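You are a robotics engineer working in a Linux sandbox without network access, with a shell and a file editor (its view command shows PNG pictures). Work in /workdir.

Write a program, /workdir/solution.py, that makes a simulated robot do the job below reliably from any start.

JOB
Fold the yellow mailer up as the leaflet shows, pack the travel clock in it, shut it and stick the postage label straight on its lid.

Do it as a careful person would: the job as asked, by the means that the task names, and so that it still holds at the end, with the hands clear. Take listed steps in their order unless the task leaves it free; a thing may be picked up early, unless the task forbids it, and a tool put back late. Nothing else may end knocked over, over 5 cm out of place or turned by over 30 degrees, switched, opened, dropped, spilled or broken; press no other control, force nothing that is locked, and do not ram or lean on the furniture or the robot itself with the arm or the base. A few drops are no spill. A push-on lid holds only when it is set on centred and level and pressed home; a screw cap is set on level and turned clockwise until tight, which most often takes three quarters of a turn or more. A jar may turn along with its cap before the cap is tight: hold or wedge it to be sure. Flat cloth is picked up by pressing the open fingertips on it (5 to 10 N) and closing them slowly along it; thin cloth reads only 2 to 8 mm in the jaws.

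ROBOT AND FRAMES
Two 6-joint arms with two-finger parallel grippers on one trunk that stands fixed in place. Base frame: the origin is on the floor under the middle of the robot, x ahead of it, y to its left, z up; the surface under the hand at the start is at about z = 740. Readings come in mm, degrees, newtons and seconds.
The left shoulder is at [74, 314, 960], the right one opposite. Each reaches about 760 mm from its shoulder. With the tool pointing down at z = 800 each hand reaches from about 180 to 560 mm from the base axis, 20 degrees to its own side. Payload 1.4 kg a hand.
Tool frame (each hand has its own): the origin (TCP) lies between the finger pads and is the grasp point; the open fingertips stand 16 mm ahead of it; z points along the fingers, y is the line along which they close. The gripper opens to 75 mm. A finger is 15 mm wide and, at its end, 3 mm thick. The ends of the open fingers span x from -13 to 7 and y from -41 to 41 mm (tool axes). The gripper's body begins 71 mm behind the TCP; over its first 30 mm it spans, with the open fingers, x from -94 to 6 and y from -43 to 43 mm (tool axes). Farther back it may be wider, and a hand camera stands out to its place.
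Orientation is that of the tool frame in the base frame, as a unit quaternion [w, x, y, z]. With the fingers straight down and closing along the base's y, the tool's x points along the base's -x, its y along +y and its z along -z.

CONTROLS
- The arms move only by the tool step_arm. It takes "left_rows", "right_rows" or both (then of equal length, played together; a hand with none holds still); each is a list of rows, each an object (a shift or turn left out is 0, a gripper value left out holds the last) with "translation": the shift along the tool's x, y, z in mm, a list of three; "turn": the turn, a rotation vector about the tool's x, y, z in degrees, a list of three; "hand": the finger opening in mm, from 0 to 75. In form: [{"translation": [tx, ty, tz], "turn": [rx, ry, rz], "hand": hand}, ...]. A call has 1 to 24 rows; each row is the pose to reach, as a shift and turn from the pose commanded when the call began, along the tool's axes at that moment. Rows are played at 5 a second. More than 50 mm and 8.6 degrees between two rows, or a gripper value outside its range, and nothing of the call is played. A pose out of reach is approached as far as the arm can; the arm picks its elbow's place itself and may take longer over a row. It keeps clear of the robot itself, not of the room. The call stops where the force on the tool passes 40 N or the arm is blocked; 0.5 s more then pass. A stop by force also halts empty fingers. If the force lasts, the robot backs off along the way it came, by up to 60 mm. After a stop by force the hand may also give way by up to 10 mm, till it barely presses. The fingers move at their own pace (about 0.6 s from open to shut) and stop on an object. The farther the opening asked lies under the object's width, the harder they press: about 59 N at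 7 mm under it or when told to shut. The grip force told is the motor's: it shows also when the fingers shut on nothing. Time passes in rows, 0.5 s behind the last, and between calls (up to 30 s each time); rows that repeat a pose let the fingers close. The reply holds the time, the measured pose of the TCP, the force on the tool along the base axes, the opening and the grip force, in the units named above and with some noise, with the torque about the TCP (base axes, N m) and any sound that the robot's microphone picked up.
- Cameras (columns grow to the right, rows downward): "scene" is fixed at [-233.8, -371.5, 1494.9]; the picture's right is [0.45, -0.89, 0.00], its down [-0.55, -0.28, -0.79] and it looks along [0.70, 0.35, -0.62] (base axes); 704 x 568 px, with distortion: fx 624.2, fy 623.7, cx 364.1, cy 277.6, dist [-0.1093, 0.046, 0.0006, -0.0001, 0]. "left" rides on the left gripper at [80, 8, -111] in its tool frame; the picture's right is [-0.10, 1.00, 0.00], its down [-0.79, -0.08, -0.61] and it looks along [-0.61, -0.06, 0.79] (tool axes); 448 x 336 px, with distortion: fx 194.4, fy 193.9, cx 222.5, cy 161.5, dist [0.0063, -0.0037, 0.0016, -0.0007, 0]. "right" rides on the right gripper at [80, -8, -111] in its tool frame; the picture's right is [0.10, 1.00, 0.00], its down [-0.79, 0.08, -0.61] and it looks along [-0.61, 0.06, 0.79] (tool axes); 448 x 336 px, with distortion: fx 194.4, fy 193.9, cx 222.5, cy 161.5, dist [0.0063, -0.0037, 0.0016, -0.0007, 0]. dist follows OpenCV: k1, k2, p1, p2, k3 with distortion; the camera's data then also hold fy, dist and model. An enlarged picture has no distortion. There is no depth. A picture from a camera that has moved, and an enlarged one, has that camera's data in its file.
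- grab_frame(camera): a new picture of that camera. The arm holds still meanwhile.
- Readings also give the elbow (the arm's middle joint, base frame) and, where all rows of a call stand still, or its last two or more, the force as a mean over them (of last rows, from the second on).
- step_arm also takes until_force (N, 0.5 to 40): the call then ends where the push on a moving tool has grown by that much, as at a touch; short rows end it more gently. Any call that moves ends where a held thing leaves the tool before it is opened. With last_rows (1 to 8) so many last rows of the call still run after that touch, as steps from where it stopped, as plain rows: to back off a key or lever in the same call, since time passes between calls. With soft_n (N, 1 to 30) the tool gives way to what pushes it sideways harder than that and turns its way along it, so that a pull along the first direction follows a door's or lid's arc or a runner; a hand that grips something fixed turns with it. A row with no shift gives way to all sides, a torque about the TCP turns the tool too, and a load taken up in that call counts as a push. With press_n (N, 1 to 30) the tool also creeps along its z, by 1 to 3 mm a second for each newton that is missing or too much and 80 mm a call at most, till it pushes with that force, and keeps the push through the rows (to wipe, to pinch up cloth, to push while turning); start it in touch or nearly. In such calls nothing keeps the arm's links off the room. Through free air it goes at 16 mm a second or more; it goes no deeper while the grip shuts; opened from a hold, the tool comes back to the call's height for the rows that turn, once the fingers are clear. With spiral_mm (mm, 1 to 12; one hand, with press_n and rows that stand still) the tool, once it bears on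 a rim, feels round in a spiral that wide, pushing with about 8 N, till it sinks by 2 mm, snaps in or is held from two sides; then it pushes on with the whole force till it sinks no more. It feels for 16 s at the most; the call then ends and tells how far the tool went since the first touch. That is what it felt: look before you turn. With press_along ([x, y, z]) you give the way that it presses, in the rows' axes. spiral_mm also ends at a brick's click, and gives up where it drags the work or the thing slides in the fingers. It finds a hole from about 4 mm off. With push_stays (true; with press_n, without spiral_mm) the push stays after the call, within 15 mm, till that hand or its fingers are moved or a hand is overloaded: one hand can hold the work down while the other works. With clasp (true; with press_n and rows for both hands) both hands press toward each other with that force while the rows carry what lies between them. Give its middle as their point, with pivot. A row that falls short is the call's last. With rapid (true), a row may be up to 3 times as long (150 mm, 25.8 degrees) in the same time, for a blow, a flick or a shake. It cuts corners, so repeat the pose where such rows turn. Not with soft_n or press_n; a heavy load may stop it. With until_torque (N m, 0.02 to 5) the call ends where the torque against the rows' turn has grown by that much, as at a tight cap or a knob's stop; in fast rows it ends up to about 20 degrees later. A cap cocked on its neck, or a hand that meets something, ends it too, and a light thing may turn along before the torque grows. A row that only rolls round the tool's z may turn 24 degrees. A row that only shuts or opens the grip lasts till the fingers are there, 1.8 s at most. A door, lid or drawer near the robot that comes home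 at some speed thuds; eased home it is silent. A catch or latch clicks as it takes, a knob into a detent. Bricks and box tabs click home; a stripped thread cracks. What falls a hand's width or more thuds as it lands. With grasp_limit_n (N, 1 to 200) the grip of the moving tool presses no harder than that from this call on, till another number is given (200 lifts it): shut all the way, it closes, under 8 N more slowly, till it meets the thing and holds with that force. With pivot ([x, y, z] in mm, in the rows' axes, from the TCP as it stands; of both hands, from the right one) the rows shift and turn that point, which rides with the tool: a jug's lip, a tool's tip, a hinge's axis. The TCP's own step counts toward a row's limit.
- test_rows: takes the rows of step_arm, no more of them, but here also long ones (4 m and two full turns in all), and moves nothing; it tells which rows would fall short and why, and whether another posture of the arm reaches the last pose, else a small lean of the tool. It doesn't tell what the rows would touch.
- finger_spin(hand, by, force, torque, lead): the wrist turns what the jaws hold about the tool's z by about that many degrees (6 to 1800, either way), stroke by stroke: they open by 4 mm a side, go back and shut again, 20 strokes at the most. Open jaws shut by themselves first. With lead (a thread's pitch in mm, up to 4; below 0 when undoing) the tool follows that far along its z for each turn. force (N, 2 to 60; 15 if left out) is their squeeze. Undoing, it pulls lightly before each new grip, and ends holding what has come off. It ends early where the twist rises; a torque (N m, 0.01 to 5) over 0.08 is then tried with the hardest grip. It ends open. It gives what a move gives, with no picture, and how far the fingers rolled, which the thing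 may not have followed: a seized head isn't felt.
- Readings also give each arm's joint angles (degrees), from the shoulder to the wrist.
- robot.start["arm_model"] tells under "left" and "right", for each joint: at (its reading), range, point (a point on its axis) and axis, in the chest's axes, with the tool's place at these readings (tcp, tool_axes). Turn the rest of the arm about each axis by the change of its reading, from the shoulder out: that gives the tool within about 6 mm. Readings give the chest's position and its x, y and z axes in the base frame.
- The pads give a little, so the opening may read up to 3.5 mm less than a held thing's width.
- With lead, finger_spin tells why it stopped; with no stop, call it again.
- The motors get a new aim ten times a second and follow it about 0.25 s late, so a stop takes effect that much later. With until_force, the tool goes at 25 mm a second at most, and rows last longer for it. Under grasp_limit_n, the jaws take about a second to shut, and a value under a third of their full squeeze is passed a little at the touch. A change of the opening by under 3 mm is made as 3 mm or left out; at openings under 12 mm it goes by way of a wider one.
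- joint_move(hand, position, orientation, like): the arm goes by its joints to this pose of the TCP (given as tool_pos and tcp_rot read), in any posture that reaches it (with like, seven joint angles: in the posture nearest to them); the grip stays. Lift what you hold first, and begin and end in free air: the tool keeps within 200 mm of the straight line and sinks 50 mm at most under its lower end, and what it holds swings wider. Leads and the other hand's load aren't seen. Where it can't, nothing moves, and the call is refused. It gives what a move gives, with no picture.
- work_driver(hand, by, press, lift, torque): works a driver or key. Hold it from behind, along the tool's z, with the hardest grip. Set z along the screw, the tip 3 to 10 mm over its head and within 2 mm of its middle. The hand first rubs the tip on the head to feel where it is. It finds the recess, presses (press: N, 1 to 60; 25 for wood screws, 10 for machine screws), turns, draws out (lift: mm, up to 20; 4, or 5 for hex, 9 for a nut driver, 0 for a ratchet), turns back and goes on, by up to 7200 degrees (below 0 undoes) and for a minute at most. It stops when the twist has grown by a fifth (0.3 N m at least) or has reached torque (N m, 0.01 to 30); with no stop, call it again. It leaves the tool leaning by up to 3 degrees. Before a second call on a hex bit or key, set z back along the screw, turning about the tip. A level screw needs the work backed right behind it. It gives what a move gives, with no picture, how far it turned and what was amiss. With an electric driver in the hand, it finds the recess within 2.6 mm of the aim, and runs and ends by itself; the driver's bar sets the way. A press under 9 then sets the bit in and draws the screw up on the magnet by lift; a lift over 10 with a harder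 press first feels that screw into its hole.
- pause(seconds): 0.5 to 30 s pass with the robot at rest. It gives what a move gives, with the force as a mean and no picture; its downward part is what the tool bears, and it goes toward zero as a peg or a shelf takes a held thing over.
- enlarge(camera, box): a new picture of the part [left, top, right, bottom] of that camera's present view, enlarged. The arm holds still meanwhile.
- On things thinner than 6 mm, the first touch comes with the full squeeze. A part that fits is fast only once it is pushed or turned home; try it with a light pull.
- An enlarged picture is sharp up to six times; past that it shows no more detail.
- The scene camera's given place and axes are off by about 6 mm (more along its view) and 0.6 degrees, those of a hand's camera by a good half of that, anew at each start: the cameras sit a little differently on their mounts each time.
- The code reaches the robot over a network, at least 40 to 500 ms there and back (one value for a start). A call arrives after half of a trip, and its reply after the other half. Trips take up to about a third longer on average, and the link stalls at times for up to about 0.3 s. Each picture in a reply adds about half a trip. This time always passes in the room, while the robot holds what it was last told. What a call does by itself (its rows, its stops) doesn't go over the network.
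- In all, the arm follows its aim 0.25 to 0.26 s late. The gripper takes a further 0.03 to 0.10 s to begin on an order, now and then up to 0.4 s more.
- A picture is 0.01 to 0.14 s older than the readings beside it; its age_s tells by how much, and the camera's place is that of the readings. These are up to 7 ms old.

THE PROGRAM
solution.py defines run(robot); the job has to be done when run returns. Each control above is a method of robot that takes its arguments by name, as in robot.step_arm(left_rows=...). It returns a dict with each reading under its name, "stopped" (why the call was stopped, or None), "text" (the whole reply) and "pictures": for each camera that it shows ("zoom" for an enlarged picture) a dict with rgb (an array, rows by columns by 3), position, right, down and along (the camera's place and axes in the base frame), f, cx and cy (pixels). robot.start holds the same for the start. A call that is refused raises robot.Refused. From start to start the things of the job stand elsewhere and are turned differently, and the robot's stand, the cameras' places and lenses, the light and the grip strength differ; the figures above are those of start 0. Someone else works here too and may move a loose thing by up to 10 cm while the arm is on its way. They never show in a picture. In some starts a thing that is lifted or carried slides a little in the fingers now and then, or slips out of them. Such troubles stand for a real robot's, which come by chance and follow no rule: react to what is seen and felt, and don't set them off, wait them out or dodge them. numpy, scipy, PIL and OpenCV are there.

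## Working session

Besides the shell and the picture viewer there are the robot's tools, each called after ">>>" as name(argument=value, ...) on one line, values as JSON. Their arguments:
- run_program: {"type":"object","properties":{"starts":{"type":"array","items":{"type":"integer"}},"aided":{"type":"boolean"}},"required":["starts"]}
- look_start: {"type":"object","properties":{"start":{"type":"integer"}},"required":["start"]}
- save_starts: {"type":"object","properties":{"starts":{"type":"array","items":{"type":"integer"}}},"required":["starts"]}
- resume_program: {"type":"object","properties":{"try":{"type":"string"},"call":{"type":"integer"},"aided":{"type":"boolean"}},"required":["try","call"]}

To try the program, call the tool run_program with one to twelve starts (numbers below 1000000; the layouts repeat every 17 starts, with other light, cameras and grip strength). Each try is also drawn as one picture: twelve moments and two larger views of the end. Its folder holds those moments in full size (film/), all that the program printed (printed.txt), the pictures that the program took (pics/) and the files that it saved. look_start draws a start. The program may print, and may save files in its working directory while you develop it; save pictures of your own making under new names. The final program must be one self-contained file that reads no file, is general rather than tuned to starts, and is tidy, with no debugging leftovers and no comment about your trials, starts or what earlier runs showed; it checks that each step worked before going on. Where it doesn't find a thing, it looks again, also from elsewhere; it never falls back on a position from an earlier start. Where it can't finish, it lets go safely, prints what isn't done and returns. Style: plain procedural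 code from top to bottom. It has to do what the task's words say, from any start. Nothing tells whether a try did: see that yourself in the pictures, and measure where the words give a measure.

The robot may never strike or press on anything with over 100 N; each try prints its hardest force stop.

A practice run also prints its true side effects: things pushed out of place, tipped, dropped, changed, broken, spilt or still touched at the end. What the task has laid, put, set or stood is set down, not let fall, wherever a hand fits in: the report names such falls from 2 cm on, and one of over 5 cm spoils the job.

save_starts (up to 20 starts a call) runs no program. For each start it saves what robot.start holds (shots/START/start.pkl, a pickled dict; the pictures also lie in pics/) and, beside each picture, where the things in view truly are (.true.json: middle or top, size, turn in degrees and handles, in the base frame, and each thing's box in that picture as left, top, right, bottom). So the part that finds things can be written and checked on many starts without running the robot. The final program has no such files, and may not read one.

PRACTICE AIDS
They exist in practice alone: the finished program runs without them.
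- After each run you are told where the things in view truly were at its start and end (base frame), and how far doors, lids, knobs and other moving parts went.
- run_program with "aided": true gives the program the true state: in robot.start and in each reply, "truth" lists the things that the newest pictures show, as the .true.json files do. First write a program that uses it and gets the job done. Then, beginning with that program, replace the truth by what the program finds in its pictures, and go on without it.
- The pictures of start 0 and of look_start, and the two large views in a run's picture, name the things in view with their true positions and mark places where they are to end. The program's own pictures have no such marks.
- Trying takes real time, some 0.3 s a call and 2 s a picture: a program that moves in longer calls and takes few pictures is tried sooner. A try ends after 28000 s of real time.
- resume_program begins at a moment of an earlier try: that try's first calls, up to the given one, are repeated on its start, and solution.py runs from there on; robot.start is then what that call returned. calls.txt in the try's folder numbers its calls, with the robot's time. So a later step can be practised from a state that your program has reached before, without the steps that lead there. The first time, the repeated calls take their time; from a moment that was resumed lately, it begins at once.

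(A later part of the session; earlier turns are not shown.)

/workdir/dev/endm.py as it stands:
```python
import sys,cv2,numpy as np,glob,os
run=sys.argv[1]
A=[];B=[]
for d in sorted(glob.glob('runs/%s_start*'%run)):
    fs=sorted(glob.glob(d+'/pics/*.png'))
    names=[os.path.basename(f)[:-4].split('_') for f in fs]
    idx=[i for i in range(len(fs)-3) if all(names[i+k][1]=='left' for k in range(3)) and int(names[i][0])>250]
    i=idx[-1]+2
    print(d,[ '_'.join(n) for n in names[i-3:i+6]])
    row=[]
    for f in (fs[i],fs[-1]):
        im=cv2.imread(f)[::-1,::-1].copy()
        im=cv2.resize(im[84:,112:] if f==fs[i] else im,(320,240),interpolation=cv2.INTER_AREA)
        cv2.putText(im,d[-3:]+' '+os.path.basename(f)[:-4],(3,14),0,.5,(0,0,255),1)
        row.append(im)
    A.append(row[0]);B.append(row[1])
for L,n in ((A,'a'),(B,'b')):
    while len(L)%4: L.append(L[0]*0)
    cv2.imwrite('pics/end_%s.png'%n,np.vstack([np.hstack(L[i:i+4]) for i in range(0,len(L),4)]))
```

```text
truly, at the start (base frame, mm): yellow mailer middle [302.0, 71.0, 741.0], turned -58.0 degrees; travel clock middle [356.0, 421.0, 752.0], turned -19.0 degrees; yellow mailer inside top [305.0, 73.0, 743.0], turned -58.0 degrees; postage label middle [390.0, -255.0, 815.0], turned -78.0 degrees; letter box door of flat 8 middle [242.0, -496.0, 1007.0], turned to 0.0 degrees (shut 0.0, open 88.0); letter flap of flat 8 middle [242.0, -496.0, 1040.0], turned to -0.0 degrees (shut 0.0, open 80.0); letter box lock of flat 7 middle [412.0, -510.0, 990.0], turned to 0.0 degrees (shut 0.0, open 90.0); letter box door of flat 6 middle [242.0, -496.0, 1132.0], turned to 0.0 degrees (shut 0.0, open 88.0); yellow mailer left lid wing middle [381.0, 230.0, 741.0], turned to 0.0 degrees (shut 90.0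, open 0.0); letter box lock of flat 5 middle [412.0, -510.0, 1115.0], turned to 0.0 degrees (shut 0.0, open 90.0); yellow mailer left back ear middle [309.0, 201.0, 741.0], turned to 0.0 degrees (shut 90.0, open 0.0); letter flap of flat 6 middle [242.0, -496.0, 1165.0], turned to -0.0 degrees (shut 0.0, open 80.0); yellow mailer lid middle [429.0, 150.0, 741.0], turned to -0.0 degrees (shut 90.0, open 0.0); yellow mailer back wall middle [366.0, 111.0, 741.0], turned to -0.0 degrees (shut 90.0, open 0.0); letter box door of flat 7 middle [512.0, -496.0, 1007.0], turned to 0.0 degrees (shut 0.0, open 88.0); yellow mailer tuck flap middle [489.0, 186.0, 741.0], turned to 0.0 degrees (shut 90.0, open 0.0)
truly, at the end (base frame, mm): yellow mailer middle [383.0, 74.0, 741.0], turned -91.0 degrees; yellow mailer inside top [387.0, 74.0, 743.0], turned -91.0 degrees; postage label middle [383.0, 53.0, 790.0], turned -91.0 degrees; label feeder middle [430.0, -246.0, 777.0], turned -78.0 degrees; yellow mailer left wall top middle [385.0, 159.0, 789.0], turned to 93.5 degrees (shut 90.0, open 0.0); yellow mailer left outer wall middle [385.0, 162.0, 766.0], turned to 89.4 degrees (shut 90.0, open 0.0); yellow mailer left lid wing middle [385.0, 151.0, 770.0], turned to 88.6 degrees (shut 90.0, open 0.0); yellow mailer left inner wall middle [384.0, 155.0, 766.0], turned to 85.6 degrees (shut 90.0, open 0.0); letter box door of flat 8 middle [242.0, -496.0, 1007.0], turned to 0.0 degrees (shut 0.0, open 88.0); letter flap of flat 8 middle [242.0, -496.0, 1040.0], turned to -0.0 degrees (shut 0.0, open 80.0); yellow mailer right wall top middle [381.0, -11.0, 789.0], turned to 94.8 degrees (shut 90.0, open 0.0); yellow mailer right outer wall middle [381.0, -15.0, 766.0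], turned to 89.4 degrees (shut 90.0, open 0.0); yellow mailer right lid wing middle [381.0, -3.0, 770.0], turned to 88.6 degrees (shut 90.0, open 0.0); yellow mailer right inner wall middle [381.0, -7.0, 766.0], turned to 84.3 degrees (shut 90.0, open 0.0); letter box door of flat 6 middle [242.0, -496.0, 1132.0], turned to 0.0 degrees (shut 0.0, open 88.0); yellow mailer right back ear middle [410.0, -12.0, 764.0], turned to 89.4 degrees (shut 90.0, open 0.0)
truly, parts that move: letter box door of flat 8 turns from 0 (shut) to 88 (open) degrees: 0 at the start, 0 to 0 on the way, 0 at the end; letter flap of flat 8 turns from 0 (shut) to 80 (open) degrees: -0 at the start, -0 to -0 on the way, -0 at the end; letter box lock of flat 7 turns from 0 (shut) to 90 (open) degrees: 0 at the start, 0 to 0 on the way, 0 at the end; letter box door of flat 6 turns from 0 (shut) to 88 (open) degrees: 0 at the start, 0 to 0 on the way, 0 at the end; yellow mailer left lid wing turns from 90 (shut) to 0 (open) degrees: 0 at the start, -19 to 144.1 on the way, 88.6 at the end; letter box lock of flat 5 turns from 0 (shut) to 90 (open) degrees: 0 at the start, 0 to 0 on the way, 0 at the end; yellow mailer left back ear turns from 90 (shut) to 0 (open) degrees: 0 at the start, -6.8 to 136.8 on the way, 89.4 at the end; letter flap of flat 6 turns from 0 (shut) to 80 (open) degrees: -0 at the start, -0 to -0 on the way, -0 at the end
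The mailer is folded, packed, shut and labelled.

start 526: the program ran to its end; ended at 1196 s after 497 calls; force stops 0; side effects: none; picture: runs/106_start526/film.png
truly, at the start (base frame, mm): yellow mailer middle [342.0, 1.0, 741.0], turned -77.0 degrees; travel clock middle [382.0, 288.0, 752.0], turned -53.0 degrees; yellow mailer inside top [346.0, 2.0, 743.0], turned -77.0 degrees; postage label middle [431.0, -357.0, 815.0], turned -65.0 degrees; yellow mailer right front ear middle [295.0, -120.0, 741.0], turned to -0.0 degrees (shut 90.0, open 0.0); yellow mailer right outer wall middle [368.0, -108.0, 741.0], turned to -0.0 degrees (shut 90.0, open 0.0); yellow mailer right wall top middle [374.0, -135.0, 741.0], turned to 0.0 degrees (shut 90.0, open 0.0); yellow mailer right inner wall middle [380.0, -161.0, 741.0], turned to 0.0 degrees (shut 90.0, open 0.0); yellow mailer front wall middle [269.0, -16.0, 741.0], turned to 0.0 degrees (shut 90.0, open 0.0); yellow mailer right back ear middle [439.0, -86.0, 741.0], turned to 0.0 degrees (shut 90.0, open 0.0); yellow mailer back wall middle [416.0, 19.0, 741.0], turned to -0.0 degrees (shut 90.0, open 0.0); yellow mailer right lid wing middle [510.0, -55.0, 741.0], turned to 0.0 degrees (shut 90.0, open 0.0); yellow mailer left front ear middle [245.0, 88.0, 741.0], turned to -0.0 degrees (shut 90.0, open 0.0); label feeder middle [469.0, -340.0, 777.0], turned -65.0 degrees; yellow mailer left outer wall middle [316.0, 111.0, 741.0], turned to -0.0 degrees (shut 90.0, open 0.0); yellow mailer lid middle [488.0, 36.0, 741.0], turned to -0.0 degrees (shut 90.0, open 0.0)
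truly, at the end (base frame, mm): yellow mailer middle [399.0, 33.0, 741.0], turned -90.0 degrees; yellow mailer inside top [403.0, 33.0, 743.0], turned -90.0 degrees; postage label middle [402.0, 9.0, 789.0], turned -91.0 degrees; yellow mailer right wall top middle [399.0, -53.0, 789.0], turned to 93.9 degrees (shut 90.0, open 0.0); yellow mailer right outer wall middle [399.0, -56.0, 766.0], turned to 89.4 degrees (shut 90.0, open 0.0); yellow mailer left wall top middle [399.0, 118.0, 789.0], turned to 92.6 degrees (shut 90.0, open 0.0); label feeder middle [469.0, -340.0, 777.0], turned -65.0 degrees; yellow mailer right lid wing middle [399.0, -45.0, 770.0], turned to 88.6 degrees (shut 90.0, open 0.0); yellow mailer right inner wall middle [399.0, -49.0, 766.0], turned to 85.2 degrees (shut 90.0, open 0.0); yellow mailer right back ear middle [428.0, -52.0, 764.0], turned to 89.4 degrees (shut 90.0, open 0.0); yellow mailer left outer wall middle [399.0, 121.0, 766.0], turned to 89.4 degrees (shut 90.0, open 0.0); yellow mailer left lid wing middle [399.0, 110.0, 770.0], turned to 88.6 degrees (shut 90.0, open 0.0); yellow mailer left inner wall middle [399.0, 114.0, 766.0], turned to 86.6 degrees (shut 90.0, open 0.0); yellow mailer lid middle [399.0, 33.0, 787.0], turned to 91.4 degrees (shut 90.0, open 0.0); yellow mailer front wall middle [347.0, 32.0, 765.0], turned to 89.3 degrees (shut 90.0, open 0.0); yellow mailer tuck flap middle [350.0, 32.0, 764.0], turned to 88.0 degrees (shut 90.0, open 0.0)
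truly, parts that move: yellow mailer right front ear turns from 90 (shut) to 0 (open) degrees: -0 at the start, -1.5 to 138.7 on the way, 89.4 at the end; yellow mailer right outer wall turns from 90 (shut) to 0 (open) degrees: -0 at the start, -0 to 90.6 on the way, 89.4 at the end; yellow mailer right wall top turns from 90 (shut) to 0 (open) degrees: 0 at the start, 0 to 94.5 on the way, 93.9 at the end; yellow mailer right inner wall turns from 90 (shut) to 0 (open) degrees: 0 at the start, 0 to 109 on the way, 85.2 at the end; yellow mailer front wall turns from 90 (shut) to 0 (open) degrees: 0 at the start, 0 to 135 on the way, 89.3 at the end; yellow mailer right back ear turns from 90 (shut) to 0 (open) degrees: 0 at the start, -6.8 to 137.8 on the way, 89.4 at the end; yellow mailer back wall turns from 90 (shut) to 0 (open) degrees: -0 at the start, -0 to 91.6 on the way, 91.2 at the end; yellow mailer right lid wing turns from 90 (shut) to 0 (open) degrees: 0 at the start, -2.6 to 141.9 on the way, 88.6 at the end
The mailer is folded, packed, shut and labelled.
```

```bash
cd /workdir; diff solution.py final_v3.py && diff solution.py runs/106_start515/solution.py && echo same; python3 dev/endm.py 106 | cut -c1-160 | head -10; grep -vE "^[0-9]+ [0-9.]+ s (step_arm|grab_frame|enlarge|pause|test_rows|joint_move)$" runs/106_start515/calls.txt | head; ls runs/106_start515/pics | grep png | sed 's/.png//' | tr '\n' ' ' | cut -c600-
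```

```text
same
runs/106_start510 ['416_left', '418_left', '420_left', '435_left', '436_right', '450_left', '451_right', '465_left', '466_right']
runs/106_start512 ['402_left', '404_left', '406_left', '420_left', '421_right', '436_left', '437_right', '451_left', '452_right']
runs/106_start513 ['400_left', '402_left', '404_left', '419_left', '420_right', '434_left', '435_right', '449_left', '450_right']
runs/106_start515 ['408_left', '410_left', '412_left', '427_left', '428_right', '441_left', '442_right', '456_left', '457_right']
runs/106_start516 ['418_left', '420_left', '422_left', '437_left', '438_right', '452_left', '453_right', '467_left', '468_right']
runs/106_start519 ['397_left', '399_left', '401_left', '415_left', '416_right', '431_left', '432_right', '446_left', '447_right']
runs/106_start520 ['418_left', '420_left', '422_left', '437_left', '438_right', '451_left', '452_right', '466_left', '467_right']
runs/106_start521 ['411_left', '413_left', '415_left', '430_left', '431_right', '445_left', '446_right', '460_left', '461_right']
runs/106_start523 ['439_left', '441_left', '443_left', '457_left', '458_right', '472_left', '473_right', '487_left', '488_right']
runs/106_start526 ['388_left', '390_left', '392_left', '407_left', '408_right', '422_left', '423_right', '437_left', '438_right']
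ight 140_left 143_right 145_right 147_left 162_left 163_right 187_left 188_right 201_left 202_right 217_left 218_right 226_left 227_right 257_left 258_right 282_left 283_right 297_left 298_right 347_left 348_right 356_left 357_right 371_left 372_right 396_left 397_right 404_left 405_right 408_left 410_left 412_left 427_left 428_right 441_left 442_right 456_left 457_right 481_left 482_right 508_left 509_right 517_left 518_right 539_left 540_right 543_right 545_right 547_right 553_left 570_left 571_right 
```

View /workdir/pics/end_a.png

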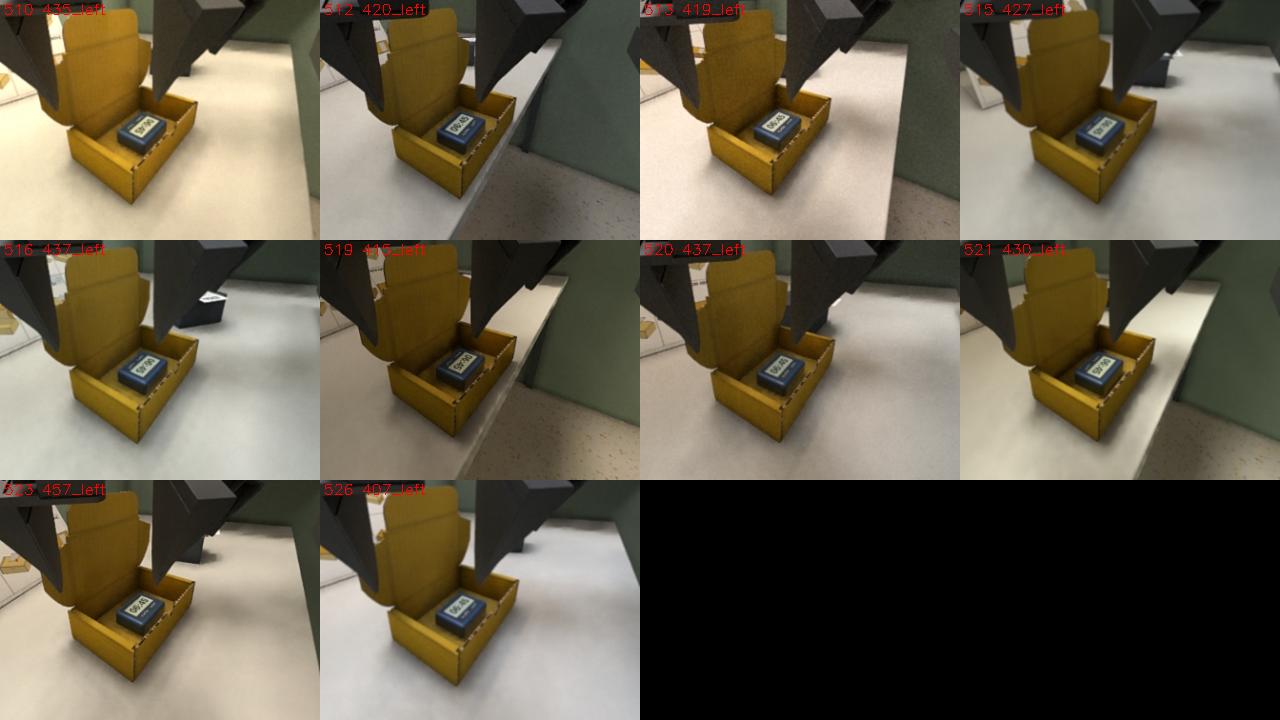

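View /workdir/pics/end_b.png

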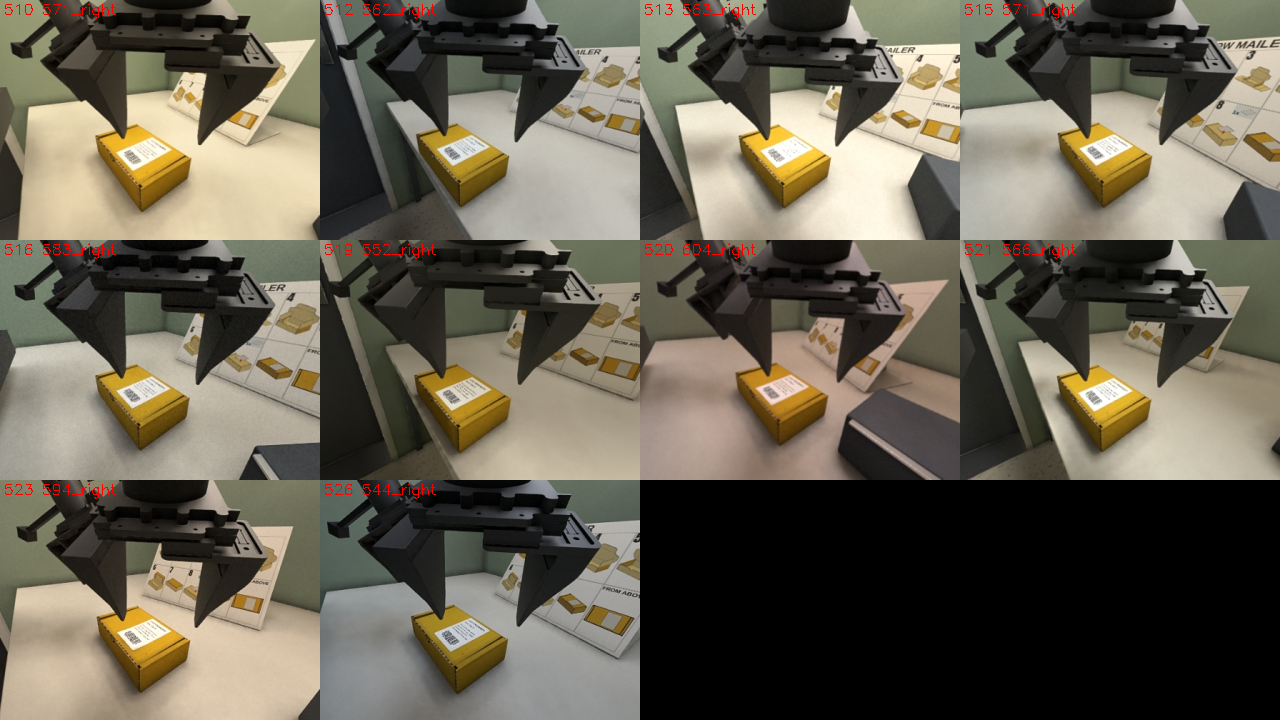

